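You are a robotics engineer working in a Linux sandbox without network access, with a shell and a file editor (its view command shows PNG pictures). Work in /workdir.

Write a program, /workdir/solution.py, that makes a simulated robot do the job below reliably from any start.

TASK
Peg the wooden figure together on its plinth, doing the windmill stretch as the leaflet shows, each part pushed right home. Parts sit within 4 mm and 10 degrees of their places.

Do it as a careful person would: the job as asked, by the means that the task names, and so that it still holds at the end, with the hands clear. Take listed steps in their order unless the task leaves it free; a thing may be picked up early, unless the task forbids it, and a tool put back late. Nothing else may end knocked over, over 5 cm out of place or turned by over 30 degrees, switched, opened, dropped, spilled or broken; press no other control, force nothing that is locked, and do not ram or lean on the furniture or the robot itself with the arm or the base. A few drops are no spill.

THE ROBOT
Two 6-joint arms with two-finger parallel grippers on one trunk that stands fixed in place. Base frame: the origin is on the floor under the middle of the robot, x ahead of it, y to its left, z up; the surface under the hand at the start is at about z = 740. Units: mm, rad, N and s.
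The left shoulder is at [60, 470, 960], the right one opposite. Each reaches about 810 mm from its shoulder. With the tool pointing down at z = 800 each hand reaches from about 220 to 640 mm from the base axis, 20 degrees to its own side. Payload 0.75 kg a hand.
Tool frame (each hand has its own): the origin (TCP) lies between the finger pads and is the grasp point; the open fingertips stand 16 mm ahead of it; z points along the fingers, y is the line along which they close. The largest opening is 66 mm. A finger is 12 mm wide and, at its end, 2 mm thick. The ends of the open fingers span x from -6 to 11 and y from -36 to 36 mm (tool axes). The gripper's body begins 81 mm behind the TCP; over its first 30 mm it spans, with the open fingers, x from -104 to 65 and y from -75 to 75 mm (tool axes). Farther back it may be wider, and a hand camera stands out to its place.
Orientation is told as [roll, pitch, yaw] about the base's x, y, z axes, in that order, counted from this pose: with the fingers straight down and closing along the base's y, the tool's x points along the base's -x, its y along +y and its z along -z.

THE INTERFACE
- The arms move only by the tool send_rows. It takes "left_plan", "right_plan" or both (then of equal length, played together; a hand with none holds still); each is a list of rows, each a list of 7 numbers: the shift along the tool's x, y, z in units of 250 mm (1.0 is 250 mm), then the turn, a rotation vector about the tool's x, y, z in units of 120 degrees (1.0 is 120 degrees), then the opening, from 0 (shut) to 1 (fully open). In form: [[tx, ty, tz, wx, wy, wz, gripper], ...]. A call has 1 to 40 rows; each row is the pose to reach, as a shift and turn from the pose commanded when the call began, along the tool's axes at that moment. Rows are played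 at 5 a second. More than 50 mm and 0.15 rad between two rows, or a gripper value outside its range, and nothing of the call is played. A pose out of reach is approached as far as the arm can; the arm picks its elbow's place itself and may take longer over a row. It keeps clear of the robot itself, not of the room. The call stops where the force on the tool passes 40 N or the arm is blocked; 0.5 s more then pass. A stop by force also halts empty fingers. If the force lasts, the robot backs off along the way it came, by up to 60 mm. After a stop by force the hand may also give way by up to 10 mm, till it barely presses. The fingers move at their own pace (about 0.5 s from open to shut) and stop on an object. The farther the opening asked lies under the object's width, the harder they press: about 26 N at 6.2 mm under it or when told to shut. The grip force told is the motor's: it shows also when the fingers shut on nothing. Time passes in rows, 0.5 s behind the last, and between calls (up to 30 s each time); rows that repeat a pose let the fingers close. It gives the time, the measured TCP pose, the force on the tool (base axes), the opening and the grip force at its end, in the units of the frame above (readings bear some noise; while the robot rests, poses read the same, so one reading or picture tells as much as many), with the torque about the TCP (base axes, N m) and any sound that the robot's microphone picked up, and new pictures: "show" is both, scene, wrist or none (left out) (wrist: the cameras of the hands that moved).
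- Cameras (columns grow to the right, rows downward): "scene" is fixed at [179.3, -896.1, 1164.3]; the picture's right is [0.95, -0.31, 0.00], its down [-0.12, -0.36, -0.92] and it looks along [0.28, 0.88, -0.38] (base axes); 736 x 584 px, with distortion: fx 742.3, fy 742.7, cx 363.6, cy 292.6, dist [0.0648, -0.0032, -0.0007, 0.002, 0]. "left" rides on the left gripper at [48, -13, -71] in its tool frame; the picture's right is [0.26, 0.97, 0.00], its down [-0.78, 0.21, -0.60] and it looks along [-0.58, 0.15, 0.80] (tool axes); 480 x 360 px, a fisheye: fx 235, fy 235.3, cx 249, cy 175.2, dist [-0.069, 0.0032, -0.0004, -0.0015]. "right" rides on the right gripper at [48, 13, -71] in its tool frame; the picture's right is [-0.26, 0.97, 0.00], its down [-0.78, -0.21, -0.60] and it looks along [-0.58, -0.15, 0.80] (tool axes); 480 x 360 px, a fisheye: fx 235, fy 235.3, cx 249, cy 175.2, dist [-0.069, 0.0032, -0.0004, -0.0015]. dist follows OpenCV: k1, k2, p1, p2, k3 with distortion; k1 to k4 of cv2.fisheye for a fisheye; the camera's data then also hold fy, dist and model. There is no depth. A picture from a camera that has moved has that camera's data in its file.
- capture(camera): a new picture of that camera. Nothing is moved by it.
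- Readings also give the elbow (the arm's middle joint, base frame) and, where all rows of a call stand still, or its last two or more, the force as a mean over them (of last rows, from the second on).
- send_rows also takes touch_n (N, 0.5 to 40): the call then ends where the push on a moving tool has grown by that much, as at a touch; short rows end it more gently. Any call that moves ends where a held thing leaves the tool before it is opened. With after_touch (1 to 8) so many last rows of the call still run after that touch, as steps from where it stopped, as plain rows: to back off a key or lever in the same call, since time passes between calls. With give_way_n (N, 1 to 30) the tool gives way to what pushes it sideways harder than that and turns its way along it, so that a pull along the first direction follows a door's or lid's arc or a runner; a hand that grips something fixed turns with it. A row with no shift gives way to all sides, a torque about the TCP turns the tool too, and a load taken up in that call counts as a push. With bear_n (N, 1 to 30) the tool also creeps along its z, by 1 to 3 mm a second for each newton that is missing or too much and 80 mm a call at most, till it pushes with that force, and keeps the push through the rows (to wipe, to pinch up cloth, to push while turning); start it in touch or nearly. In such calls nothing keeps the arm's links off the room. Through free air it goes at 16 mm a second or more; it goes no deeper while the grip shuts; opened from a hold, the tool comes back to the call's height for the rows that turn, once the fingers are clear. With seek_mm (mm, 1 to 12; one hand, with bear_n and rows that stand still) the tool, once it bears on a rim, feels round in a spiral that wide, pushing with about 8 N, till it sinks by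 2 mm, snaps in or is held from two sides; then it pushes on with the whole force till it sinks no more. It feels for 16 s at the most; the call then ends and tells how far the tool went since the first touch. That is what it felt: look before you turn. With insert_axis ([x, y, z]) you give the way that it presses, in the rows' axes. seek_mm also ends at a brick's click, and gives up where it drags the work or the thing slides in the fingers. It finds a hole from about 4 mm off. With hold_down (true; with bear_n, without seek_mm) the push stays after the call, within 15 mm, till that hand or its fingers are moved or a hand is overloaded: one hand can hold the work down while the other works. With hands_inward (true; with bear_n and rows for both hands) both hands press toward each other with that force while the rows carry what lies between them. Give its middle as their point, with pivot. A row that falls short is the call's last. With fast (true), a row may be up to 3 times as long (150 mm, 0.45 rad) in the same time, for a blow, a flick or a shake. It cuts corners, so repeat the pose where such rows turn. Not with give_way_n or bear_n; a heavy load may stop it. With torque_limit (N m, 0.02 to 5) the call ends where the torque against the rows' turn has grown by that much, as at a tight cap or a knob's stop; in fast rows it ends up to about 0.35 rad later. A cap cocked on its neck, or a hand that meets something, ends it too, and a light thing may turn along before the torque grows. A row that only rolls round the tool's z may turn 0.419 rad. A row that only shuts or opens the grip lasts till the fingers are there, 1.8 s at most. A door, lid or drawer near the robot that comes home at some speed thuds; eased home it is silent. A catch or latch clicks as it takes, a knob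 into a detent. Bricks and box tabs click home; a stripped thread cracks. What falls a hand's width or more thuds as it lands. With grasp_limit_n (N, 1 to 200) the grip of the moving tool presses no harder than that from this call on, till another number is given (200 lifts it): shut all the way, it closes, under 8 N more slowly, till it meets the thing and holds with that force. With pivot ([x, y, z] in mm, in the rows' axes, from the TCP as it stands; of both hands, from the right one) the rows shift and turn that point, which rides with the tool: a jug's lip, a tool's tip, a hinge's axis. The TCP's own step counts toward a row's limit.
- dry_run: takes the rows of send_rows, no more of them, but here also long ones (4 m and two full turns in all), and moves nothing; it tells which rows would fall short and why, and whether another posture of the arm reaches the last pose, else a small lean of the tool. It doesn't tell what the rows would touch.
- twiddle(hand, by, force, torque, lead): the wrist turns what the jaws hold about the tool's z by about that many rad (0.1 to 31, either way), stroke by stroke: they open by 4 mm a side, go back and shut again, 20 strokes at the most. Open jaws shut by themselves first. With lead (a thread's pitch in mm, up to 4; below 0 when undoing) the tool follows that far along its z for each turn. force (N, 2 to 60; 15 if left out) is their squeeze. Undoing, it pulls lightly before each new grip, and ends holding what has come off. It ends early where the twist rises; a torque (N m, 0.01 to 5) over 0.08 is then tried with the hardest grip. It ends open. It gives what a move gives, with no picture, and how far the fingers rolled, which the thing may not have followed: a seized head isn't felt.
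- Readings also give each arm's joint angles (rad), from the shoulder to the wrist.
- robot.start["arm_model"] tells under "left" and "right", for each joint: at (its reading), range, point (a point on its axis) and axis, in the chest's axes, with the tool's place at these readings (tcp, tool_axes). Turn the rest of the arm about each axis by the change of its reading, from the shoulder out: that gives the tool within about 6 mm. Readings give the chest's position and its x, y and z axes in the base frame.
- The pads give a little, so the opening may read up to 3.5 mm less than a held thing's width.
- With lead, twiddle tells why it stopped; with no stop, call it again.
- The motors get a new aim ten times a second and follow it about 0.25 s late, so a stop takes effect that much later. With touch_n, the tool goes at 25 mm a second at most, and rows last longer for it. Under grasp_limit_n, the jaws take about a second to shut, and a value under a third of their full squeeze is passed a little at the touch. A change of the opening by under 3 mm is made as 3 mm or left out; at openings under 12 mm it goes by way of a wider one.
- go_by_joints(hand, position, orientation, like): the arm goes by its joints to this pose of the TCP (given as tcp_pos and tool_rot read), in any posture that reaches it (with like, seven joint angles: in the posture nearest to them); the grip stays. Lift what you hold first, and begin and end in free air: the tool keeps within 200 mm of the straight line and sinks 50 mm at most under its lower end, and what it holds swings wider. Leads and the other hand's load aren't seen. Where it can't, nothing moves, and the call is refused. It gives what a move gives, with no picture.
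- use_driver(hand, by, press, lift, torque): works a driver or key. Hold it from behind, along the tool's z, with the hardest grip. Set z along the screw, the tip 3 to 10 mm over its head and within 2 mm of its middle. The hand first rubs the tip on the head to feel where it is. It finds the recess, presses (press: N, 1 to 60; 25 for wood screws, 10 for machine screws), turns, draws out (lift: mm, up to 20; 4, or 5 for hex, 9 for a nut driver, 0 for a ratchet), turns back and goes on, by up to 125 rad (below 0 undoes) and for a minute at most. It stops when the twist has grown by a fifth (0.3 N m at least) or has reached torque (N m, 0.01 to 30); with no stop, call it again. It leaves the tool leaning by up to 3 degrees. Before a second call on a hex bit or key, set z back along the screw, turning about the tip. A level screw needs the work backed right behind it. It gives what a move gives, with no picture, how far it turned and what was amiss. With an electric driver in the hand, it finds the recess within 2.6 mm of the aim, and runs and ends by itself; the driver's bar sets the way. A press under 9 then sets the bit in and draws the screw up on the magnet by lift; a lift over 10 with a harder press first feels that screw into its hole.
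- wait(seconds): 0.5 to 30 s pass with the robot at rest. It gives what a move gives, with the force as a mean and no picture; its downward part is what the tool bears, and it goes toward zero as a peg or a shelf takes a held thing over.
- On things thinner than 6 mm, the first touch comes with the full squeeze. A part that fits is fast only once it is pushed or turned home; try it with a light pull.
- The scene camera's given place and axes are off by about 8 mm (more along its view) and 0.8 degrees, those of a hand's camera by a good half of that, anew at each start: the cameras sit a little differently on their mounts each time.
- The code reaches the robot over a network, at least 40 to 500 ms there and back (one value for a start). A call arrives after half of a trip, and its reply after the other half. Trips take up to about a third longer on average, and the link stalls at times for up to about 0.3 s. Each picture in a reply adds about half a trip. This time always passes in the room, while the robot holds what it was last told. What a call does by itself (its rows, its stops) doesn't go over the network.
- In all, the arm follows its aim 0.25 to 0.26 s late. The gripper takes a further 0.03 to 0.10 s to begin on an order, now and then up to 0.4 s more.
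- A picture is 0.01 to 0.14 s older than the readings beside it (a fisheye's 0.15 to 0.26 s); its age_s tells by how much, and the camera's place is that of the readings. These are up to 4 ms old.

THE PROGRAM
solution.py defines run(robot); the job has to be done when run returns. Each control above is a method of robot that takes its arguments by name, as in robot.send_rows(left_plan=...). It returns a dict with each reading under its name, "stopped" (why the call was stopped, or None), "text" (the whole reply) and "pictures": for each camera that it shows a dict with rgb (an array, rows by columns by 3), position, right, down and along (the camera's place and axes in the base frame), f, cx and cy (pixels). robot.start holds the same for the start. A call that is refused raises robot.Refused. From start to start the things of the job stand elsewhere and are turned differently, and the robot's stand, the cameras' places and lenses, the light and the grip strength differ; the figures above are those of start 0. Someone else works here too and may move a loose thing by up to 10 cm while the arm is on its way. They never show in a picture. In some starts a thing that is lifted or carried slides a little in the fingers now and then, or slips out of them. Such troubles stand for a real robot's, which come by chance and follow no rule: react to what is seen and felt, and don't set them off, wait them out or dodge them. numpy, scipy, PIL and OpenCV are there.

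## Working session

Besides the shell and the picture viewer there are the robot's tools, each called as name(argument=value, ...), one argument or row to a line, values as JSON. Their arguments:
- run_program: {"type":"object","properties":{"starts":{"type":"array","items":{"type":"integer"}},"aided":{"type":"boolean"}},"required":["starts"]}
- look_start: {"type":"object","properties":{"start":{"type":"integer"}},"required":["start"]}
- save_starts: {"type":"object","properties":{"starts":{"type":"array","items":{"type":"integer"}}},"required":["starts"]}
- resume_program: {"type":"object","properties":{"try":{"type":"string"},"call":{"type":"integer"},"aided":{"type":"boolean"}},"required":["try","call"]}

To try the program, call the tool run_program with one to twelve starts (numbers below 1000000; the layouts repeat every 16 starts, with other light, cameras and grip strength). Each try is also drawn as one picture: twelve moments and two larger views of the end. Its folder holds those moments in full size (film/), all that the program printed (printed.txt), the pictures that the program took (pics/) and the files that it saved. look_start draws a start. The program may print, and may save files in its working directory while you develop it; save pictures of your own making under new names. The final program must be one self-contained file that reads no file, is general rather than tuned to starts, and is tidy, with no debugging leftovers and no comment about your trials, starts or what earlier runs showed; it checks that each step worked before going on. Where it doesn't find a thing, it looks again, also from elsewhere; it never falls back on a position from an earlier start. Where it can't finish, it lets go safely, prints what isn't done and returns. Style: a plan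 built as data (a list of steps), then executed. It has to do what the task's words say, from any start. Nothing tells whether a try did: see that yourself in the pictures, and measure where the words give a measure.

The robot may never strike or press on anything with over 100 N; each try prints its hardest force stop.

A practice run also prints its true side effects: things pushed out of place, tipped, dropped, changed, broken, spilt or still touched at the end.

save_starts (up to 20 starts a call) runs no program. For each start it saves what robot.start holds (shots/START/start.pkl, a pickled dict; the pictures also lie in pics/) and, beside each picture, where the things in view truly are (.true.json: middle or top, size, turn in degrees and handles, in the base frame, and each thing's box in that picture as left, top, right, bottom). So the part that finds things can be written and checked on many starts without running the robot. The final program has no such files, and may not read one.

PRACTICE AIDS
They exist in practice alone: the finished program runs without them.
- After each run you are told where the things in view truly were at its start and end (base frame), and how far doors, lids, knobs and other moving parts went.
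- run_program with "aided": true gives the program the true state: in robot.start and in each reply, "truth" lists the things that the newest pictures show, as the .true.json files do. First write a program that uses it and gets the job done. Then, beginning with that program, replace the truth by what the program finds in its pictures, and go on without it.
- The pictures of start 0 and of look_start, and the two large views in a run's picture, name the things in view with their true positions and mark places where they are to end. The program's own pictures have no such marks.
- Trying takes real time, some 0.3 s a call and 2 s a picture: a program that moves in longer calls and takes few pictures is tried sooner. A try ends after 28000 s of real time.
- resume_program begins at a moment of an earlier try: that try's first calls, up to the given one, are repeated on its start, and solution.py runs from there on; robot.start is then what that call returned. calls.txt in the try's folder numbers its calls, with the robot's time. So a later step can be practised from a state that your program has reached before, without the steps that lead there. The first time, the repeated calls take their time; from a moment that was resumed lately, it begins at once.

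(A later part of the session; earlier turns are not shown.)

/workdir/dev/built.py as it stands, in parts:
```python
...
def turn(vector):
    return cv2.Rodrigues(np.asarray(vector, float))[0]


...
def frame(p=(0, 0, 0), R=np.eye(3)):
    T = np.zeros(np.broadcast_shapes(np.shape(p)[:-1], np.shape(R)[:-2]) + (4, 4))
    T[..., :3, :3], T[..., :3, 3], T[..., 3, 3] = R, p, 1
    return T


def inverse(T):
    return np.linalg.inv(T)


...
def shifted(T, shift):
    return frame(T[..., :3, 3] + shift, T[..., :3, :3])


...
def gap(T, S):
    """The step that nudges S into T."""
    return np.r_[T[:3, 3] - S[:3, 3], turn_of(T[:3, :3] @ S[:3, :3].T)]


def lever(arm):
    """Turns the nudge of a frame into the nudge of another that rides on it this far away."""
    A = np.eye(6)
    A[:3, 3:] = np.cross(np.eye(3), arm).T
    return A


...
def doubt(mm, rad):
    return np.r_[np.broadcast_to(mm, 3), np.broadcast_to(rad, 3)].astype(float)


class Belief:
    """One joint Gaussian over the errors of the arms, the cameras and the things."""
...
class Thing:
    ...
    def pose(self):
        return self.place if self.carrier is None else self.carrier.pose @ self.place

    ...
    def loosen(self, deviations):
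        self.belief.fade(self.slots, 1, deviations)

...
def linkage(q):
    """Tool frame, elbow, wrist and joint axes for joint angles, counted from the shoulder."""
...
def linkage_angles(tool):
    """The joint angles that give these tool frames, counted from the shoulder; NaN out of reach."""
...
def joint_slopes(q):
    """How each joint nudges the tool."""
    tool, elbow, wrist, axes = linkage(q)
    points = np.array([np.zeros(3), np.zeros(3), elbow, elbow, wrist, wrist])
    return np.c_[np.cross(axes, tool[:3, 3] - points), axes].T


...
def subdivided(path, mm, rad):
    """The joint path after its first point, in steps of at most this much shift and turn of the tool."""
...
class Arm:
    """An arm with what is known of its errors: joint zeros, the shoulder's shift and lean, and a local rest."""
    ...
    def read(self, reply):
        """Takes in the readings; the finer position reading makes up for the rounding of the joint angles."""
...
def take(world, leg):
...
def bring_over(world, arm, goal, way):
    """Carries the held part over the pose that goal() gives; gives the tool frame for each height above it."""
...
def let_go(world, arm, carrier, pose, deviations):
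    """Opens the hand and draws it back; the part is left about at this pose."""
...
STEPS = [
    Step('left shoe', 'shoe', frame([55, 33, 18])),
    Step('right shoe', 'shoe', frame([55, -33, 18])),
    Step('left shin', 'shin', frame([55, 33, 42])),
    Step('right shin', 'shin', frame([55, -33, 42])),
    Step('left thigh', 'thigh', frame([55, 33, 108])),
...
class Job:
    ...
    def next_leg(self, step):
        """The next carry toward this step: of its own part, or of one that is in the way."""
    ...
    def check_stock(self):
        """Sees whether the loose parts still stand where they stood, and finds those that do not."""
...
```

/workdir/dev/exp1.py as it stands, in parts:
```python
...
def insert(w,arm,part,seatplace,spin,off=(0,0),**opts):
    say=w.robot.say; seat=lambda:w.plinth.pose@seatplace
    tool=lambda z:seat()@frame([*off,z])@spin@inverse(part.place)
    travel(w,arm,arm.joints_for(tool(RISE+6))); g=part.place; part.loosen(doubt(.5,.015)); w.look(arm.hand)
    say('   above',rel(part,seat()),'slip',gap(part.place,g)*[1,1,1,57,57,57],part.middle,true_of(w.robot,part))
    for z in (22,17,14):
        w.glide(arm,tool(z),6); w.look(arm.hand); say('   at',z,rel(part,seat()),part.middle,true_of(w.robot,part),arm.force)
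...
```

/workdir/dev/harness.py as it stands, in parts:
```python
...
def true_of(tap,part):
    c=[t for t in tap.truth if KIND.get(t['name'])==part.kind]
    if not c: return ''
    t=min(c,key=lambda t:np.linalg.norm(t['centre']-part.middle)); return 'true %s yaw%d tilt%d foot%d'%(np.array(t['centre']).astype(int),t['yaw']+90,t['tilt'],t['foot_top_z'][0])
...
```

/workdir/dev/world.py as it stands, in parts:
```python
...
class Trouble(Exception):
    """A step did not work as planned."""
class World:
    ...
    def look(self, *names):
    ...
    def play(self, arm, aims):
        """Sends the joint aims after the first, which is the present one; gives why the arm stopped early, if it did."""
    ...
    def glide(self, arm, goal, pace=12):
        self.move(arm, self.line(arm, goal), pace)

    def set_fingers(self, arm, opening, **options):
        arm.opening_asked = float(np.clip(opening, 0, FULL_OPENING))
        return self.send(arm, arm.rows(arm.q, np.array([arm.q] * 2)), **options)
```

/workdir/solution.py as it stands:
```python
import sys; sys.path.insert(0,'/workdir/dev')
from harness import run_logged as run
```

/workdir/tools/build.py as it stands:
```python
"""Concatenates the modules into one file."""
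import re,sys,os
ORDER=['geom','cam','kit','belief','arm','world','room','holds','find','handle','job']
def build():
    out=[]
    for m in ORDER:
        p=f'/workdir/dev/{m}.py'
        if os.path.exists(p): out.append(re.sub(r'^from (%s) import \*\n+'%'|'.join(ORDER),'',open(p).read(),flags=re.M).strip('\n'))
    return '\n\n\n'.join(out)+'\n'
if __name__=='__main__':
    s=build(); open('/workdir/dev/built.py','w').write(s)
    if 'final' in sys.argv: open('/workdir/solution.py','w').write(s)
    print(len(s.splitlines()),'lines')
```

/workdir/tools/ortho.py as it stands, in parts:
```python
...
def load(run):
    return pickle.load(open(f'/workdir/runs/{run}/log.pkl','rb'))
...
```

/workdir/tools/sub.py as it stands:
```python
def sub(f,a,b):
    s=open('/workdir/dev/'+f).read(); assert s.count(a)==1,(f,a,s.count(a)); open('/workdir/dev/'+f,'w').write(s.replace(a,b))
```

```bash
cd /workdir && cut -c1-220 runs/021_start18/notes.txt | tail -20
```

```text
[131]    look 60/64 shin mid[ 472.1 -145.   829.3] tilt0.2 true [ 465 -143  829] yaw-68 tilt0 foot791 
[133]    look 56/59 shin mid[ 472.  -145.1  829.4] tilt0.2 true [ 465 -143  829] yaw-68 tilt0 foot791 
[136]    look 47/47 shin mid[ 472.  -144.1  829.8] grip[ 1.9 -0.2 -0.4  0.5  0.2  0.2] true [ 465 -141  830] yaw-68 tilt1 foot791 
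[138]    look 24/25 shin mid[ 471.9 -144.8  831.2] grip[ 1.8 -0.2 -0.3  0.5  0.5  0.2] true [ 465 -142  831] yaw-68 tilt1 foot793 
[138] Traceback (most recent call last):
  File "/workdir/dev/harness.py", line 112, in run_logged
    if os.path.exists(hook): exec(open(hook).read(),dict(vars(B),**dict(B=B,os=os,job=job,world=job.world,tap=tap)))
                             ~~~~^^^^^^^^^^^^^^^^^^^^^^^^^^^^^^^^^^^^^^^^^^^^^^^^^^^^^^^^^^^^^^^^^^^^^^^^^^^^^^^^^^^
  File "<string>", line 20, in <module>
  File "<string>", line 17, in cycle
  File "<string>", line 8, in grab
  File "/workdir/dev/harness.py", line 51, in new
    r=old(*a,**k)
  File "/workdir/dev/built.py", line 1606, in take
    lift(world, arm, RISE)
    ~~~~^^^^^^^^^^^^^^^^^^
  File "<string>", line 13, in lift2
  File "<string>", line 4, in tr
NameError: name 'true_of' is not defined
```

```bash
cd /workdir && sed -i 's/dict(B=B,os=os,/dict(B=B,os=os,true_of=true_of,rel=rel,/g' dev/harness.py
```

```text
(no output)
```

resume_program(
  try="016_start18",
  call=127,
  aided=true,
)

```text
start 18: the program ran to its end; ended at 269 s after 74 calls; force stops 1, the hardest at 40 N; side effects: none; picture: runs/022_start18/film.png
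truly, at the start (base frame, mm): toy shoe middle [361.0, -4.0, 766.0], turned 36.0 degrees; toy shoe middle [276.0, -243.0, 766.0], turned -169.0 degrees; figure shin middle [503.0, 110.0, 787.0], turned 5.0 degrees; figure shin middle [337.0, -311.0, 787.0], turned 165.0 degrees; figure thigh middle [392.0, 118.0, 789.0], turned 145.0 degrees; figure thigh middle [424.0, -465.0, 789.0], turned -139.0 degrees; hip block middle [549.0, -339.0, 771.0], turned -111.0 degrees; pegged arm middle [550.0, 90.0, 821.0], turned -90.0 degrees; figure trunk middle [498.0, 0.0, 807.0], turned -90.0 degrees; wristband arm middle [560.0, -430.0, 813.0], turned -90.0 degrees; figure head middle [549.0, -166.0, 780.0], turned 129.0 degrees; weighted plinth middle [410.0, -175.0, 763.0], turned -90.0 degrees; figure kit board middle [435.0, -175.0, 778.0], turned -90.0 degrees; kneading disc middle [320.0, -575.0, 751.0], turned -90.0 degrees; kneading disc middle [438.0, -575.0, 751.0], turned -90.0 degrees; idler gear middle [545.0, -560.0, 750.0], turned -90.0 degrees
truly, at the end (base frame, mm): toy shoe middle [451.0, -208.0, 784.0], turned -91.0 degrees; toy shoe middle [451.0, -142.0, 784.0], turned -90.0 degrees; figure shin middle [503.0, 110.0, 787.0], turned 5.0 degrees; figure shin middle [465.0, -142.0, 829.0], turned -157.0 degrees; figure thigh middle [392.0, 118.0, 789.0], turned 145.0 degrees; figure thigh middle [424.0, -465.0, 789.0], turned -139.0 degrees; hip block middle [549.0, -339.0, 771.0], turned -111.0 degrees; pegged arm middle [550.0, 90.0, 821.0], turned -90.0 degrees; figure trunk middle [498.0, 0.0, 807.0], turned -90.0 degrees; wristband arm middle [560.0, -430.0, 813.0], turned -90.0 degrees; figure head middle [549.0, -166.0, 780.0], turned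 129.0 degrees; weighted plinth middle [410.0, -175.0, 763.0], turned -90.0 degrees; figure kit board middle [435.0, -175.0, 778.0], turned -90.0 degrees; figure leaflet middle [767.0, -112.0, 873.0], turned -78.0 degrees; idler gear middle [545.0, -560.0, 750.0], turned -90.0 degrees
```

```bash
cd /workdir && grep -E "RESULT|TEXT|STOP|Error|TROUB" runs/022_start18/notes.txt | cut -c1-220 | tail -40
```

```text
[138] RESULT lift 1.5 [ 3.8  2.9 -3.5] | true [ 465 -143  832] yaw-68 tilt0 foot793 | true [ 451 -142  784] yaw0 tilt0 foot767
[140] RESULT lift 3.0 [ 3.   3.2 -3.7] | true [ 465 -143  833] yaw-68 tilt0 foot794 | true [ 451 -142  785] yaw0 tilt0 foot767
[142] RESULT lift 4.6 [ 4.5  3.2 -3.9] | true [ 465 -143  835] yaw-68 tilt0 foot796 | true [ 451 -142  784] yaw0 tilt0 foot767
[144] RESULT lift 5.6 [ 3.   2.  -3.3] | true [ 465 -143  836] yaw-68 tilt0 foot797 | true [ 451 -142  784] yaw0 tilt0 foot767
[146] RESULT held | true [ 465 -142  836] yaw-68 tilt0 foot797 | true [ 451 -142  784] yaw0 tilt0 foot767
[148] RESULT opened | true [ 465 -142  829] yaw-67 tilt0 foot791 | true [ 451 -142  784] yaw0 tilt0 foot767
[150] RESULT back | true [ 465 -142  829] yaw-67 tilt0 foot791 | true [ 451 -142  784] yaw0 tilt0 foot767
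[159] RESULT tamp 5 [ 1.1 -0.2 10.2] [0.4 0.4 2. ] | true [ 465 -142  829] yaw-67 tilt0 foot791 | true [ 451 -142  784] yaw0 tilt0 foot767
[161] RESULT tamp 10 [ 0.7 -0.4 11.7] [0.4 0.2 2.1] | true [ 465 -142  829] yaw-67 tilt0 foot791 | true [ 451 -142  784] yaw0 tilt0 foot767
[163] RESULT tamp 15 [-0.3 -0.1 13.2] [0.7 0.2 2.1] | true [ 465 -142  829] yaw-67 tilt0 foot791 | true [ 451 -142  784] yaw0 tilt0 foot767
[165] RESULT tamp 20 [-1.4 -0.6 16.7] [ 0.5 -0.2  2.2] | true [ 465 -143  829] yaw-67 tilt0 foot791 | true [ 451 -142  784] yaw0 tilt0 foot767
[167] RESULT tamp 25 [-0.1  0.2 23.2] [ 0.5 -0.4  2.2] | true [ 465 -143  829] yaw-67 tilt0 foot791 | true [ 451 -142  784] yaw0 tilt0 foot767
[169] RESULT tamp 30 [ 0.6  0.5 30.4] [ 0.4 -0.6  2.1] | true [ 465 -143  829] yaw-67 tilt0 foot791 | true [ 451 -142  784] yaw0 tilt0 foot767
[171] RESULT tamp 34 [-1.1 -1.1 31.7] [ 0.4 -0.5  2.2] | true [ 465 -143  829] yaw-67 tilt0 foot791 | true [ 451 -142  784] yaw0 tilt0 foot767
[172]    STOP stopped in row 5 (right hand): the force on the tool passed its limit at 40 N (the readings are from after the stop); the commanded pose is now the measured one
[173] RESULT tamp 34 [ 2.6  1.7 37.4] [ 0.5 -0.1  2.1] | true [ 465 -143  829] yaw-67 tilt0 foot791 | true [ 451 -142  785] yaw0 tilt0 foot767
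[189] RESULT lift 1.1 [ 4.7  3.4 -2.2] | true [ 466 -142  831] yaw-67 tilt1 foot793 | true [ 451 -142  785] yaw0 tilt0 foot767
[191] RESULT lift 2.4 [ 2.9  3.6 -3.9] | true [ 466 -142  832] yaw-67 tilt0 foot794 | true [ 451 -142  785] yaw0 tilt1 foot767
[193] RESULT lift 3.5 [ 3.1  2.5 -3.5] | true [ 466 -142  834] yaw-67 tilt0 foot795 | true [ 451 -142  785] yaw0 tilt0 foot767
[195] RESULT lift 5.6 [ 2.7  3.1 -3.2] | true [ 466 -142  836] yaw-67 tilt0 foot797 | true [ 451 -142  785] yaw0 tilt0 foot767
[197] RESULT held | true [ 466 -142  836] yaw-67 tilt0 foot797 | true [ 451 -142  785] yaw0 tilt0 foot767
[199] RESULT opened | true [ 465 -142  829] yaw-67 tilt0 foot791 | true [ 451 -142  784] yaw0 tilt0 foot767
[201] RESULT back | true [ 465 -142  829] yaw-67 tilt0 foot791 | true [ 451 -142  784] yaw0 tilt0 foot767
```

```bash
cd /workdir
cat tools/plot.py | head -30; cat > /tmp/play.py <<'E'
import sys,pickle,glob; sys.path.insert(0,'/workdir/dev'); sys.path.insert(0,'/workdir/tools')
from built import *
np.set_printoptions(precision=1,suppress=True,linewidth=200)
run,hand=sys.argv[1:3]; lo,hi=map(int,sys.argv[3:5])
L=pickle.load(open(glob.glob(f'/workdir/runs/{run}*')[0]+'/log.pkl','rb'))
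B=Belief(); st=L[0][2]; arm=Arm(B,hand,st); aim=linkage(arm.q)[0]; qa=arm.q.copy(); q0=arm.q.copy()
for i,(n,k,r) in enumerate(L):
    if n!='send_rows': continue
    arm.read(r)
    if hand+'_plan' in k:
        row=np.array(k[hand+'_plan'][-1]); aim=aim@frame(row[:3]*250,turn(row[3:6]*np.radians(120)))
        if r['stopped']: aim=linkage(arm.q)[0]
        a=linkage_angles(aim)
        if lo<=i<=hi: print(i,len(k[hand+'_plan']),'daim',(a-qa)*1e3,'dq',(arm.q-q0)*1e3,'aim-q',(a-arm.q)*1e3)
        qa=a; q0=arm.q.copy()
E
python3 /tmp/play.py 016_start18 right 19 125
```

```text
import numpy as np, cv2
COL=[(200,0,0),(0,140,0),(0,0,220),(200,120,0),(150,0,150),(0,150,150),(90,90,90)]
def plot(series,w=400,h=300,title='',line=True,equal=False):
    im=np.full((h,w,3),255,np.uint8)
    X=np.concatenate([np.asarray(s[0],float) for s in series]);Y=np.concatenate([np.asarray(s[1],float) for s in series])
    x0,x1,y0,y1=X.min(),X.max()+1e-9,Y.min(),Y.max()+1e-9
    f=lambda x,y:(int(45+(x-x0)/(x1-x0)*(w-55)),int(h-20-(y-y0)/(y1-y0)*(h-40)))
    for t in np.linspace(0,1,5):
        x=x0+t*(x1-x0);y=y0+t*(y1-y0)
        cv2.line(im,f(x,y0),f(x,y1),(225,)*3);cv2.line(im,f(x0,y),f(x1,y),(225,)*3)
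        cv2.putText(im,'%.3g'%x,(f(x,y0)[0]-18,h-5),0,.35,(0,0,0));cv2.putText(im,'%.3g'%y,(0,f(x0,y)[1]+3),0,.35,(0,0,0))
    for k,(xs,ys) in enumerate(series):
        P=[f(x,y) for x,y in zip(xs,ys)]
        for i,p in enumerate(P):
            cv2.circle(im,p,2,COL[k%7],-1)
            if line and i: cv2.line(im,P[i-1],p,COL[k%7],1)
    cv2.putText(im,title,(50,13),0,.45,(0,0,0)); return im
20 27 daim [ 745.2  635.6  187.   -20.  -787.4 2121. ] dq [ 752.   624.8  175.6  -34.5 -782.1 2134. ] aim-q [ 0.9  8.1 10.4  7.2 -0.6 -5.3]
22 4 daim [   5.8   58.4   21.    23.9 -100.7  -15.1] dq [  4.2  56.3  20.6  24.6 -96.3 -19. ] aim-q [ 2.6 10.3 10.8  6.5 -4.9 -1.3]
24 4 daim [  1.2  69.8   6.6 -17.9 -79.9  25.1] dq [  1.8  65.9   9.8 -19.1 -79.5  30. ] aim-q [ 2.  14.2  7.6  7.7 -5.3 -6.3]
26 2 daim [-0.  0.  0. -0.  0.  0.] dq [ 0.7  1.5  0.  -1.8  0.2  0. ] aim-q [ 1.3 12.7  7.6  9.5 -5.5 -6.3]
27 2 daim [0. 0. 0. 0. 0. 0.] dq [ 0.   0.3 -0.   0.  -0.1  0. ] aim-q [ 1.3 12.5  7.6  9.5 -5.4 -6.3]
29 9 daim [  -1.1 -133.5  -25.3    7.5  112.9  -10.6] dq [   0.4 -102.9  -16.6   14.2  107.7  -16. ] aim-q [ -0.3 -18.1  -1.1   2.8  -0.2  -0.9]
31 34 daim [  -75.6   556.1 -1013.9   -36.7   494.1 -1416.5] dq [  -73.    530.9 -1027.2   -37.4   499.3 -1421. ] aim-q [-2.9  7.1 12.1  3.5 -5.4  3.6]
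34 3 daim [ -2.   23.4 -28.2  26.6 -13.1 -21. ] dq [ -1.3  27.1 -17.5  26.2  -7.  -10. ] aim-q [ -3.5   3.4   1.4   3.8 -11.4  -7.4]
36 3 daim [  5.8   4.   29.8 -22.1 -25.7  16. ] dq [ -0.3   3.9  11.6 -15.1 -22.2   7. ] aim-q [  2.6   3.5  19.5  -3.2 -14.9   1.7]
38 2 daim [  3.7 -37.9   9.6  -4.2 -12.2   2.1] dq [  0.7   0.2   7.1  -6.8 -11.    1. ] aim-q [  5.6 -34.6  22.   -0.6 -16.1   2.7]
40 2 daim [  4.7  -4.4   9.6  -2.6 -12.1   2.3] dq [  6.8  -2.9  14.7  -4.1 -13.9   0. ] aim-q [  3.5 -36.1  16.9   0.9 -14.3   5.1]
42 2 daim [ -5.2  -2.6 -16.4  -1.7  -4.3   3.3] dq [ 0.1  0.  -6.2 -1.  -0.1  6. ] aim-q [ -1.8 -38.8   6.7   0.1 -18.4   2.4]
44 10 daim [  0.3  57.5  27.4  -4.3 -36.5   0.6] dq [ -1.8  -0.3  16.   -0.3 -28.9  -4. ] aim-q [  0.3  19.   18.1  -3.8 -26.    7. ]
45 5 daim [ 6.7  2.8  4.4  7.9  9.7 -0. ] dq [ 1.5 -0.   3.3 -1.8 -4.6  4. ] aim-q [  5.5  21.8  19.2   5.9 -11.8   3. ]
46 4 daim [-0.7  1.6  2.5 -0.8  5.4  0. ] dq [ 1.   0.1  0.6 -2.4  0.5  1. ] aim-q [ 3.8 23.3 21.   7.5 -6.8  2. ]
47 4 daim [-0.1  0.5  0.8 -0.1  1.8  0. ] dq [-0.7 10.   2.4  0.4 -5.1  0. ] aim-q [ 4.5 13.8 19.5  7.   0.2  2. ]
48 3 daim [ -6.  -15.2   1.   -6.8 -17.8   0.4] dq [-0.6  0.4 -0.   1.8 -4.8 -1. ] aim-q [ -0.9  -1.8  20.5  -1.6 -12.9   3.3]
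51 2 daim [ 0.  0. -0.  0.  0. -0.] dq [-0.3  0.6  0.6 -0.1  0.3  0. ] aim-q [ -0.6  -2.4  19.8  -1.5 -13.1   3.3]
52 7 daim [   7.  -121.3  -36.4    9.1  111.7  -10.7] dq [  4.1 -90.1 -12.7   2.  102.5  -2. ] aim-q [  2.3 -33.6  -3.9   5.5  -3.9  -5.4]
56 40 daim [  323.1   250.1  -317.7    30.8   148.2 -1897. ] dq [  324.2   216.4  -340.1    25.7   156.6 -1902. ] aim-q [  1.1   0.1  18.5  10.6 -12.4  -0.3]
57 3 daim [ 0.  0. -0. -0.  0.  0.] dq [ 0.2  0.2  3.3  0.1 -3.8  0. ] aim-q [ 1.  -0.1 15.3 10.5 -8.5 -0.3]
59 7 daim [  0.3  33.1  31.5   8.1 -63.9  12.9] dq [  0.2  25.2  41.5   7.1 -68.   13. ] aim-q [ 1.1  7.8  5.2 11.6 -4.4 -0.4]
61 4 daim [  0.3  44.7 -22.4  -8.8 -35.4 -19. ] dq [  0.6  51.1 -20.8  -5.8 -23.8 -12. ] aim-q [  0.8   1.5   3.6   8.6 -16.   -7.4]
63 2 daim [ 0.  0.  0.  0. -0.  0.] dq [-0.5  0.7 -1.  -0.2 -5.4 -7. ] aim-q [  1.3   0.7   4.6   8.8 -10.6  -0.4]
64 2 daim [0. 0. 0. 0. 0. 0.] dq [ 0.   0.7 -0.9  0.  -0.2  0. ] aim-q [  1.2   0.    5.5   8.7 -10.4  -0.4]
66 9 daim [ -1.1 -86.4 -12.5  -0.5  68.8   0.3] dq [  0.6 -43.9 -11.4  -2.8  61.5   0. ] aim-q [ -0.5 -42.4   4.5  11.   -3.1  -0.1]
68 40 daim [-439.5 -284.6  550.2  -10.1 -223.5 1797.2] dq [-441.2 -339.8  547.9    1.6 -218.3 1793. ] aim-q [ 1.2 12.9  6.7 -0.7 -8.3  4.1]
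69 3 daim [-0.  0. -0. -0.  0. -0.] dq [ 0.5  1.1  1.7  0.2 -3.3  0. ] aim-q [ 0.7 11.7  5.  -0.9 -5.   4.1]
72 5 daim [  4.8  43.5 -35.5  -8.3 -21.4 -17.7] dq [  2.8  48.6 -29.2  -8.7 -19.1 -11. ] aim-q [ 2.8  6.7 -1.2 -0.4 -7.4 -2.6]
74 3 daim [  0.1   4.   32.7  -4.9 -21.5  18.3] dq [  2.3   5.8  14.5  -7.2 -14.6  16. ] aim-q [  0.6   4.9  16.9   1.9 -14.3  -0.3]
76 2 daim [ -5.9 -37.2   5.5   0.3 -12.4 -17.5] dq [ -1.4  -4.1  11.3   2.2 -15.4 -16. ] aim-q [ -4.  -28.3  11.1  -0.1 -11.3  -1.8]
78 2 daim [  0.   40.3 -22.3  -3.5   7.2  20.4] dq [ -0.8   4.4 -10.4  -4.3   2.9  16. ] aim-q [-3.2  7.6 -0.8  0.7 -7.   2.6]
80 2 daim [  5.5   0.2  21.5  -0.  -11.2 -16. ] dq [  0.5   1.7   8.6  -0.8  -7.2 -14. ] aim-q [  1.8   6.1  12.1   1.5 -11.1   0.6]
82 2 daim [  1.2 -39.2 -16.2  -1.3  -0.3  19.3] dq [-0.1  1.2 -4.   1.  -2.7 14. ] aim-q [  3.1 -34.3  -0.1  -0.8  -8.7   5.9]
84 2 daim [  1.8  -4.1  19.6  -2.4   7.5 -14.4] dq [  1.6  -6.8   9.3  -0.1   0.1 -10. ] aim-q [  3.3 -31.6  10.2  -3.   -1.4   1.6]
86 10 daim [  0.   64.4   0.2  -3.2 -37.1  16.3] dq [  2.1  23.7   3.2  -3.  -30.1  15. ] aim-q [ 1.2  9.2  7.2 -3.3 -8.4  2.9]
87 6 daim [ 1.3  9.4  7.9  1.9 10.2 -0.1] dq [ 0.2  1.2  0.5 -3.9  0.2  7. ] aim-q [ 2.2 17.3 14.6  2.5  1.6 -4.2]
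88 5 daim [ 0.2  9.8  5.3  0.5  3.1 -0.1] dq [-0.2 -0.4  1.1 -0.1 -0.5 -5. ] aim-q [ 2.6 27.5 18.8  3.1  5.2  0.7]
89 4 daim [  0.7 -22.7  -9.3  -5.9 -12.3  10.7] dq [ 1.3  0.9 -1.  -2.9  0.4  9. ] aim-q [ 2.   3.9 10.6  0.1 -7.5  2.4]
92 2 daim [-0.  0.  0. -0. -0. -0.] dq [ 0.6  0.8 -1.2 -1.8  3.6  3. ] aim-q [  1.4   3.1  11.8   1.9 -11.1  -0.6]
93 6 daim [   2.7 -125.6  -40.2    9.9  119.9  -11.2] dq [  1.8 -95.1 -22.5  10.9 111.7 -14. ] aim-q [  2.3 -27.4  -5.9   0.8  -2.9   2.2]
97 32 daim [ 350.3  -33.8  414.6 -564.   292.2 1987.9] dq [ 358.   -69.1  391.7 -562.   301.6 1988. ] aim-q [ -5.3   7.9  17.   -1.2 -12.3   2.1]
99 5 daim [-44.   12.   71.8 -30.2 -88.   11.6] dq [-47.5  12.1  76.8 -33.8 -92.1  16. ] aim-q [-1.8  7.8 11.9  2.4 -8.2 -2.3]
101 4 daim [-29.4  22.9  30.4 -23.7 -52.3  17.7] dq [-29.7  17.   36.8 -23.9 -56.2  14. ] aim-q [-1.5 13.7  5.5  2.7 -4.3  1.4]
103 2 daim [ 0.  0.  0.  0. -0.  0.] dq [-0.3 -0.4  3.  -2.5 -3.4 -2. ] aim-q [-1.2 14.1  2.5  5.2 -1.   3.4]
104 2 daim [0. 0. 0. 0. 0. 0.] dq [-0.1  0.3 -0.2 -0.1  0.7  0. ] aim-q [-1.1 13.8  2.7  5.3 -1.7  3.4]
106 9 daim [  -0.8 -118.6  -14.4   22.3   71.2  -60.2] dq [ -2.4 -82.2  -8.3  21.5  70.5 -52. ] aim-q [  0.5 -22.6  -3.5   6.   -0.9  -4.8]
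108 24 daim [  89.3  288.5 -652.8 -204.4    4.8 -621.9] dq [  88.2  258.1 -662.8 -201.3   11.3 -627. ] aim-q [ 1.6  7.8  6.6  2.9 -7.4  0.3]
111 3 daim [-12.2  17.6   0.5  14.  -28.   15.9] dq [ -7.8  20.7   0.4  11.4 -24.5  14. ] aim-q [ -2.9   4.7   6.7   5.4 -10.8   2.2]
113 2 daim [ -0.8   7.7   2.2 -15.6 -12.   12. ] dq [ -3.1   7.    4.4 -12.5 -19.5  12. ] aim-q [-0.6  5.4  4.5  2.3 -3.4  2.2]
115 2 daim [  5.8   2.3 -17.9  12.3  11.3   0. ] dq [  2.6   6.2 -13.8   7.2  12.5  -1. ] aim-q [ 2.5  1.5  0.4  7.5 -4.6  3.2]
117 2 daim [ -5.1 -39.3  28.9 -10.9 -15.7  -0.2] dq [  0.4  -1.   16.8  -3.9 -12.7   5. ] aim-q [ -3.  -36.9  12.5   0.4  -7.6  -2. ]
119 10 daim [ -0.9  58.8   2.2  -6.4 -18.6  19.1] dq [ -3.2  19.2   1.8  -2.5 -15.7   9. ] aim-q [ -0.7   2.7  12.9  -3.5 -10.5   8.1]
120 7 daim [-5.4 13.1  8.9 25.   6.2 -0.1] dq [-0.6  0.2  4.1 -0.8 -3.   8. ] aim-q [-5.5 15.6 17.6 22.3 -1.2  0. ]
121 3 daim [  2.9 -16.7  -4.5 -22.1  -6.5  -1.6] dq [-0.1 -0.2  0.5  0.1 -1.5 -1. ] aim-q [-2.6 -0.9 12.6  0.  -6.3 -0.6]
124 2 daim [ 0. -0.  0. -0. -0.  0.] dq [-3.   0.3 -0.5  0.1  1.3 -6. ] aim-q [ 0.4 -1.2 13.2 -0.1 -7.6  5.4]
125 6 daim [ 71.3 -85.  -54.1  42.9 110.2 -31.9] dq [ 70.7 -51.4 -35.2  32.6 103.2 -24. ] aim-q [  1.  -34.8  -5.8  10.3  -0.6  -2.5]
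```

```bash
cd /workdir && python3 - <<'E'
import sys; sys.path.insert(0,'tools')
from sub import sub
sub('world.py','''    def set_fingers(self''','''    def inch(self, arm, goal, at):
        """A short glide, truest at this point, without the shoulder, whose friction is too coarse for it."""
        weights = doubt(1, 50)[:, None] * lever(at - arm.pose[:3, 3])
        J = weights @ joint_slopes(arm.q) * (1, 0, 1, 1, 1, 1)
        step = np.linalg.solve(J.T @ J + 15 ** 2 * np.eye(6), J.T @ weights @ gap(goal, arm.pose))
        aims = arm.aims(subdivided(np.array([arm.q, arm.q + step]), 2, 0.015))
        aims[1:, 1], arm.slack[1] = arm.q[1], 0
        if self.play(arm, np.concatenate([aims, aims[-1:]])):
            raise Trouble(f'the {arm.hand} arm was stopped on its way')

    def set_fingers(self''')
E
cat > dev/hook.py <<'E'
step=STEPS[-1]; job.check_stock(); leg=job.next_leg(step); take(world,leg); arm=leg.arm; part=leg.part
trunk=[p for s,p in job.built.items() if s.kind=='trunk'][0]
def seat(): return world.plinth.pose@step.place
def neck(): return trunk.pose@inverse(STEPS[8].place)@step.place
way=seat()[:3,2]
tool=bring_over(world,arm,seat,way)
def see():
    part.loosen(doubt(0.3,0.008))
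    for p in job.built.values():
        if p.kind!='shoe': p.loosen(doubt([2,1,0.3],0.008 if p.kind in('trunk','wristband arm') else 0.02))
    world.look(arm.hand,'scene'); tap.say('RESULT',rel(part.pose,neck()),'sway',(neck()-seat())[:3,3],true_of(tap,part),true_of(tap,trunk))
def goal(h):
    s=(neck()-seat())[:3,3]; return shifted(tool(h),s-way*(s@way))
world.glide(arm,tool(24),6); see()
for trial in range(3):
    for k in range(4):
        world.inch(arm,goal(21),part.pose[:3,3]); see()
        if np.linalg.norm(rel(part.pose,neck())[:2])<0.7: break
    tap.say('RESULT go')
    for h in (17,13,10,7,4,1,-2,-2,-2):
        h=max(h,rel(part.pose,neck())[2]-8)
        world.inch(arm,goal(h),part.pose[:3,3]); see()
    tap.say('RESULT back')
    if trial==2: break
    for h in (5,10,15,20,24):
        world.inch(arm,goal(h),part.pose[:3,3]); see()
let_go(world,arm,world.plinth,seat(),doubt(2,0.03)); see()
E
echo /workdir/runs/020_start18/ck_498.pkl > dev/resume.txt; python3 tools/build.py
```

```text
1866 lines
```

resume_program(
  try="020_start18",
  call=498,
  aided=true,
)

```text
start 18: the program ran to its end; ended at 832 s after 150 calls; force stops 0; side effects: none; picture: runs/023_start18/film.png
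truly, at the start (base frame, mm): toy shoe middle [361.0, -4.0, 766.0], turned 36.0 degrees; toy shoe middle [276.0, -243.0, 766.0], turned -169.0 degrees; figure shin middle [503.0, 110.0, 787.0], turned 5.0 degrees; figure shin middle [337.0, -311.0, 787.0], turned 165.0 degrees; figure thigh middle [392.0, 118.0, 789.0], turned 145.0 degrees; figure thigh middle [424.0, -465.0, 789.0], turned -139.0 degrees; hip block middle [549.0, -339.0, 771.0], turned -111.0 degrees; pegged arm middle [550.0, 90.0, 821.0], turned -90.0 degrees; figure trunk middle [498.0, 0.0, 807.0], turned -90.0 degrees; wristband arm middle [560.0, -430.0, 813.0], turned -90.0 degrees; figure head middle [549.0, -166.0, 780.0], turned 129.0 degrees; weighted plinth middle [410.0, -175.0, 763.0], turned -90.0 degrees; figure kit board middle [435.0, -175.0, 778.0], turned -90.0 degrees; kneading disc middle [320.0, -575.0, 751.0], turned -90.0 degrees; kneading disc middle [438.0, -575.0, 751.0], turned -90.0 degrees; idler gear middle [545.0, -560.0, 750.0], turned -90.0 degrees
truly, at the end (base frame, mm): toy shoe middle [452.0, -208.0, 784.0], turned -90.0 degrees; toy shoe middle [452.0, -142.0, 784.0], turned -90.0 degrees; figure shin middle [466.0, -208.0, 829.0], turned 170.0 degrees; figure shin middle [466.0, -142.0, 829.0], turned -157.0 degrees; figure thigh middle [466.0, -208.0, 897.0], turned -139.0 degrees; figure thigh middle [466.0, -142.0, 897.0], turned -79.0 degrees; hip block middle [466.0, -175.0, 949.0], turned -90.0 degrees; pegged arm middle [366.0, -175.0, 839.0], turned -82.0 degrees; figure trunk middle [404.0, -175.0, 960.0], turned -90.0 degrees; wristband arm middle [366.0, -175.0, 1071.0], turned -35.0 degrees; figure head middle [294.0, -174.0, 954.0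], turned -60.0 degrees; weighted plinth middle [411.0, -175.0, 763.0], turned -90.0 degrees; figure kit board middle [435.0, -175.0, 778.0], turned -90.0 degrees
```

```bash
cd /workdir && grep -E "RESULT|TEXT|STOP|Error|TROUB" runs/023_start18/notes.txt | sed 's/  */ /g; s/RESULT//; s/foot[0-9]*//g; s/true//g' | cut -c1-160 | tail -70
```

```text
[521]  [-0.7 1.3 25.8 -0.1 -0.3 39.8] sway [ 0.8 0.1 -0. ]  [ 281 -173 957] yaw-2 tilt89   [ 404 -175 959] yaw0 tilt0 
[524]  [-0.6 0.8 21. 0.1 -0.4 39.7] sway [ 0.7 0.1 -0.1]  [ 285 -174 957] yaw-2 tilt89   [ 404 -175 959] yaw0 tilt0 
[527]  [ 0.2 -0.5 22.4 0.2 0.6 39.2] sway [ 0.8 -0. -0.2]  [ 284 -175 958] yaw-3 tilt89   [ 404 -175 959] yaw0 tilt0 
[527]  go
[530]  [-0.6 -1.3 17.8 0.2 -0.6 40. ] sway [ 0.8 -0.1 -0.2]  [ 289 -176 957] yaw-1 tilt89   [ 404 -175 959] yaw0 tilt0 
[533]  [ 0.3 0.2 16.7 0. -1.1 39.3] sway [ 2.4 0.3 -0.1]  [ 291 -175 958] yaw-1 tilt89   [ 406 -175 960] yaw0 tilt0 
[536]  [ 1. 0.4 16.8 0.5 -0.4 38.2] sway [6.5 0.1 0. ]  [ 296 -174 959] yaw-2 tilt89   [ 410 -175 960] yaw0 tilt0 
[539]  [ 0. 0. 17. 0.3 -1.7 38.9] sway [9.6 0.3 0.3]  [ 298 -175 958] yaw-1 tilt89   [ 413 -175 961] yaw0 tilt0 
[542]  [ 0.3 -0.1 17.1 0.5 -0.6 38.3] sway [ 8.2 -0.3 0.3]  [ 297 -175 958] yaw-2 tilt89   [ 412 -175 961] yaw0 tilt0 
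[545]  [-0.1 -0.2 16.9 0.4 -1.2 39. ] sway [ 7.8 -0.5 0.3]  [ 297 -176 958] yaw-1 tilt89   [ 412 -175 960] yaw0 tilt0 
[548]  [-0.6 -0.3 17.2 0.8 -0.5 38.5] sway [ 7.5 -0.7 0.3]  [ 296 -176 958] yaw-3 tilt89   [ 411 -175 960] yaw0 tilt0 
[551]  [ 0.8 0.1 16.8 0.1 -1.3 39.1] sway [ 6.8 -0.5 0.3]  [ 296 -176 959] yaw0 tilt89   [ 411 -175 960] yaw0 tilt0 
[554]  [-0.1 0. 17. 0.5 -1.4 38.6] sway [ 8. -0.1 0.3]  [ 297 -176 958] yaw-1 tilt89   [ 412 -175 961] yaw0 tilt0 
[554]  back
[557]  [-0.1 -0.1 17.1 0.6 -1.1 38. ] sway [11.2 -0.3 0.6]  [ 300 -176 958] yaw-2 tilt89   [ 415 -175 961] yaw0 tilt0 
[560]  [ 0.5 -0.5 17.1 0.5 -0.6 38.1] sway [ 9.1 -0.8 0.5]  [ 298 -176 959] yaw-2 tilt89   [ 412 -175 961] yaw0 tilt0 
[563]  [ 0.6 -0.7 21. -0.1 -0.7 39.2] sway [ 5.7 -0.6 0.5]  [ 290 -176 959] yaw-1 tilt89   [ 404 -175 960] yaw0 tilt0 
[566]  [ 0.6 -0. 20.7 0.2 -0.5 39.1] sway [ 0.6 -0.4 0. ]  [ 286 -175 958] yaw-2 tilt89   [ 404 -175 960] yaw0 tilt0 
[569]  [ 0.6 -0.2 24.7 0.3 -0.4 39.6] sway [ 0.5 -0.3 -0.2]  [ 281 -175 958] yaw-2 tilt89   [ 404 -175 960] yaw0 tilt0 
[572]  [ 0.1 0.5 21.6 0.3 -0.7 39.1] sway [ 0.4 -0.2 -0.3]  [ 285 -175 958] yaw-1 tilt89   [ 404 -175 960] yaw0 tilt0 
[572]  go
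[575]  [ 1.3 -0. 16.8 0.3 -1. 39.3] sway [ 0.4 -0.2 -0.4]  [ 289 -176 959] yaw-1 tilt89   [ 404 -175 960] yaw0 tilt0 
[578]  [ 0.6 0.5 15.8 0. -1.2 38.7] sway [ 2.1 -0.2 -0.3]  [ 292 -175 958] yaw4 tilt91   [ 406 -175 960] yaw0 tilt0 
[581]  [ 0.3 0.4 15.9 0.3 -1.3 38.4] sway [ 6.3 -0.4 -0.2]  [ 296 -175 958] yaw7 tilt92   [ 410 -175 960] yaw0 tilt0 
[584]  [ 0.2 0.4 16. 0.4 -1.2 38.1] sway [ 7.7 -0.5 -0. ]  [ 297 -175 958] yaw7 tilt92   [ 412 -175 960] yaw0 tilt0 
[587]  [ 0.6 -0.2 15.8 0.2 -1.3 38.5] sway [ 8.1 -0.7 0. ]  [ 298 -176 958] yaw7 tilt92   [ 412 -175 960] yaw0 tilt0 
[590]  [ 0.8 -0.4 15.4 0.3 -1.2 38.5] sway [ 7.4 -0.7 -0. ]  [ 298 -177 958] yaw6 tilt92   [ 411 -175 960] yaw0 tilt0 
[593]  [ 0.6 -0.1 15.3 0.3 -1.4 38. ] sway [ 8.1 -0.1 0.1]  [ 298 -176 958] yaw7 tilt92   [ 412 -175 960] yaw0 tilt0 
[596]  [-0.5 -0.3 15.6 0.6 -1.5 38.2] sway [ 8.2 -0.5 0.1]  [ 298 -176 957] yaw11 tilt94   [ 412 -175 960] yaw0 tilt0 
[599]  [-0.1 -0.4 15.4 0.5 -1.3 38.4] sway [ 7.2 -0.8 0.1]  [ 298 -177 958] yaw11 tilt94   [ 411 -175 960] yaw0 tilt0 
[599]  back
[602]  [ 0.5 -0.3 15. 0.5 -1.5 38. ] sway [ 9.4 -0.5 0.1]  [ 300 -176 958] yaw12 tilt94   [ 413 -175 961] yaw0 tilt0 
[605]  [ 1.1 0.5 11.9 0.3 -1.1 37.8] sway [ 3.1 -0.5 -0.2]  [ 297 -175 958] yaw11 tilt94   [ 406 -175 960] yaw0 tilt0 
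[608]  [-0.7 -0.3 12.9 0.8 -1.2 39.5] sway [-2.5 -2.6 -0.4]  [ 289 -179 955] yaw18 tilt97   [ 399 -177 961] yaw1 tilt2 
[611]  [ 0.3 -2.1 20.5 0.7 -0.6 38.9] sway [ 0.1 -0.1 -0.5]  [ 285 -177 957] yaw17 tilt97   [ 404 -175 960] yaw0 tilt0 
[614]  [ 2. 0.5 24.3 0.4 -0.3 38.5] sway [ 0.3 -0.1 -0.6]  [ 281 -174 958] yaw18 tilt97   [ 404 -175 960] yaw0 tilt0 
[617]  [ 0.2 -0.6 21.8 -0.1 -1.3 39.3] sway [ 0.3 -0. -0.7]  [ 284 -176 956] yaw19 tilt97   [ 404 -175 960] yaw0 tilt0 
[617]  go
[620]  [ 0.5 0.7 17.8 0.4 -1.3 38.5] sway [ 0.3 -0.1 -0.8]  [ 288 -175 957] yaw18 tilt96   [ 404 -175 960] yaw0 tilt0 
[623]  [ 0.8 -0.1 13.9 0.3 -1.1 38.3] sway [ 1.9 -0.5 -0.6]  [ 294 -176 957] yaw17 tilt96   [ 406 -175 960] yaw0 tilt0 
[626]  [ 0. 0.2 11.8 -0.1 -1.8 38.3] sway [ 1.6 -0.2 -0.6]  [ 295 -176 956] yaw20 tilt97   [ 405 -175 960] yaw0 tilt0 
[629]  [-0.3 0. 11.7 0.4 -1.2 38.1] sway [ 3.7 -0.7 -0.5]  [ 298 -176 956] yaw21 tilt97   [ 407 -175 960] yaw0 tilt0 
[632]  [ 0.8 0.2 11.7 -0.1 -1.6 37.7] sway [ 8. -0.4 -0.1]  [ 302 -176 958] yaw23 tilt98   [ 412 -175 961] yaw0 tilt1 
[635]  [-0.1 -0.1 11.9 0.4 -1.2 38.3] sway [ 7.7 -1.6 -0.1]  [ 301 -177 957] yaw21 tilt97   [ 411 -176 960] yaw1 tilt0 
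[638]  [-0.1 -0. 11.9 0.4 -1. 38.2] sway [ 7.8 -1.6 -0.1]  [ 301 -177 957] yaw21 tilt97   [ 411 -176 960] yaw1 tilt0 
[641]  [ 0. -0.1 11.9 0.4 -0.9 38.2] sway [ 8.4 -1.9 0. ]  [ 302 -178 957] yaw20 tilt97   [ 412 -176 961] yaw1 tilt0 
[644]  [ 0.2 -0.4 12.1 0.3 -0.4 38.5] sway [ 8. -2.7 0.1]  [ 301 -178 958] yaw20 tilt97   [ 412 -176 960] yaw1 tilt0 
[644]  back
[648]  [ 0.1 0.8 2. -0. 0.3 -0.8] sway [ 2.7 -1.3 -0.1]  [ 294 -174 954] yaw30 tilt101   [ 404 -175 960] yaw0 tilt0 
```

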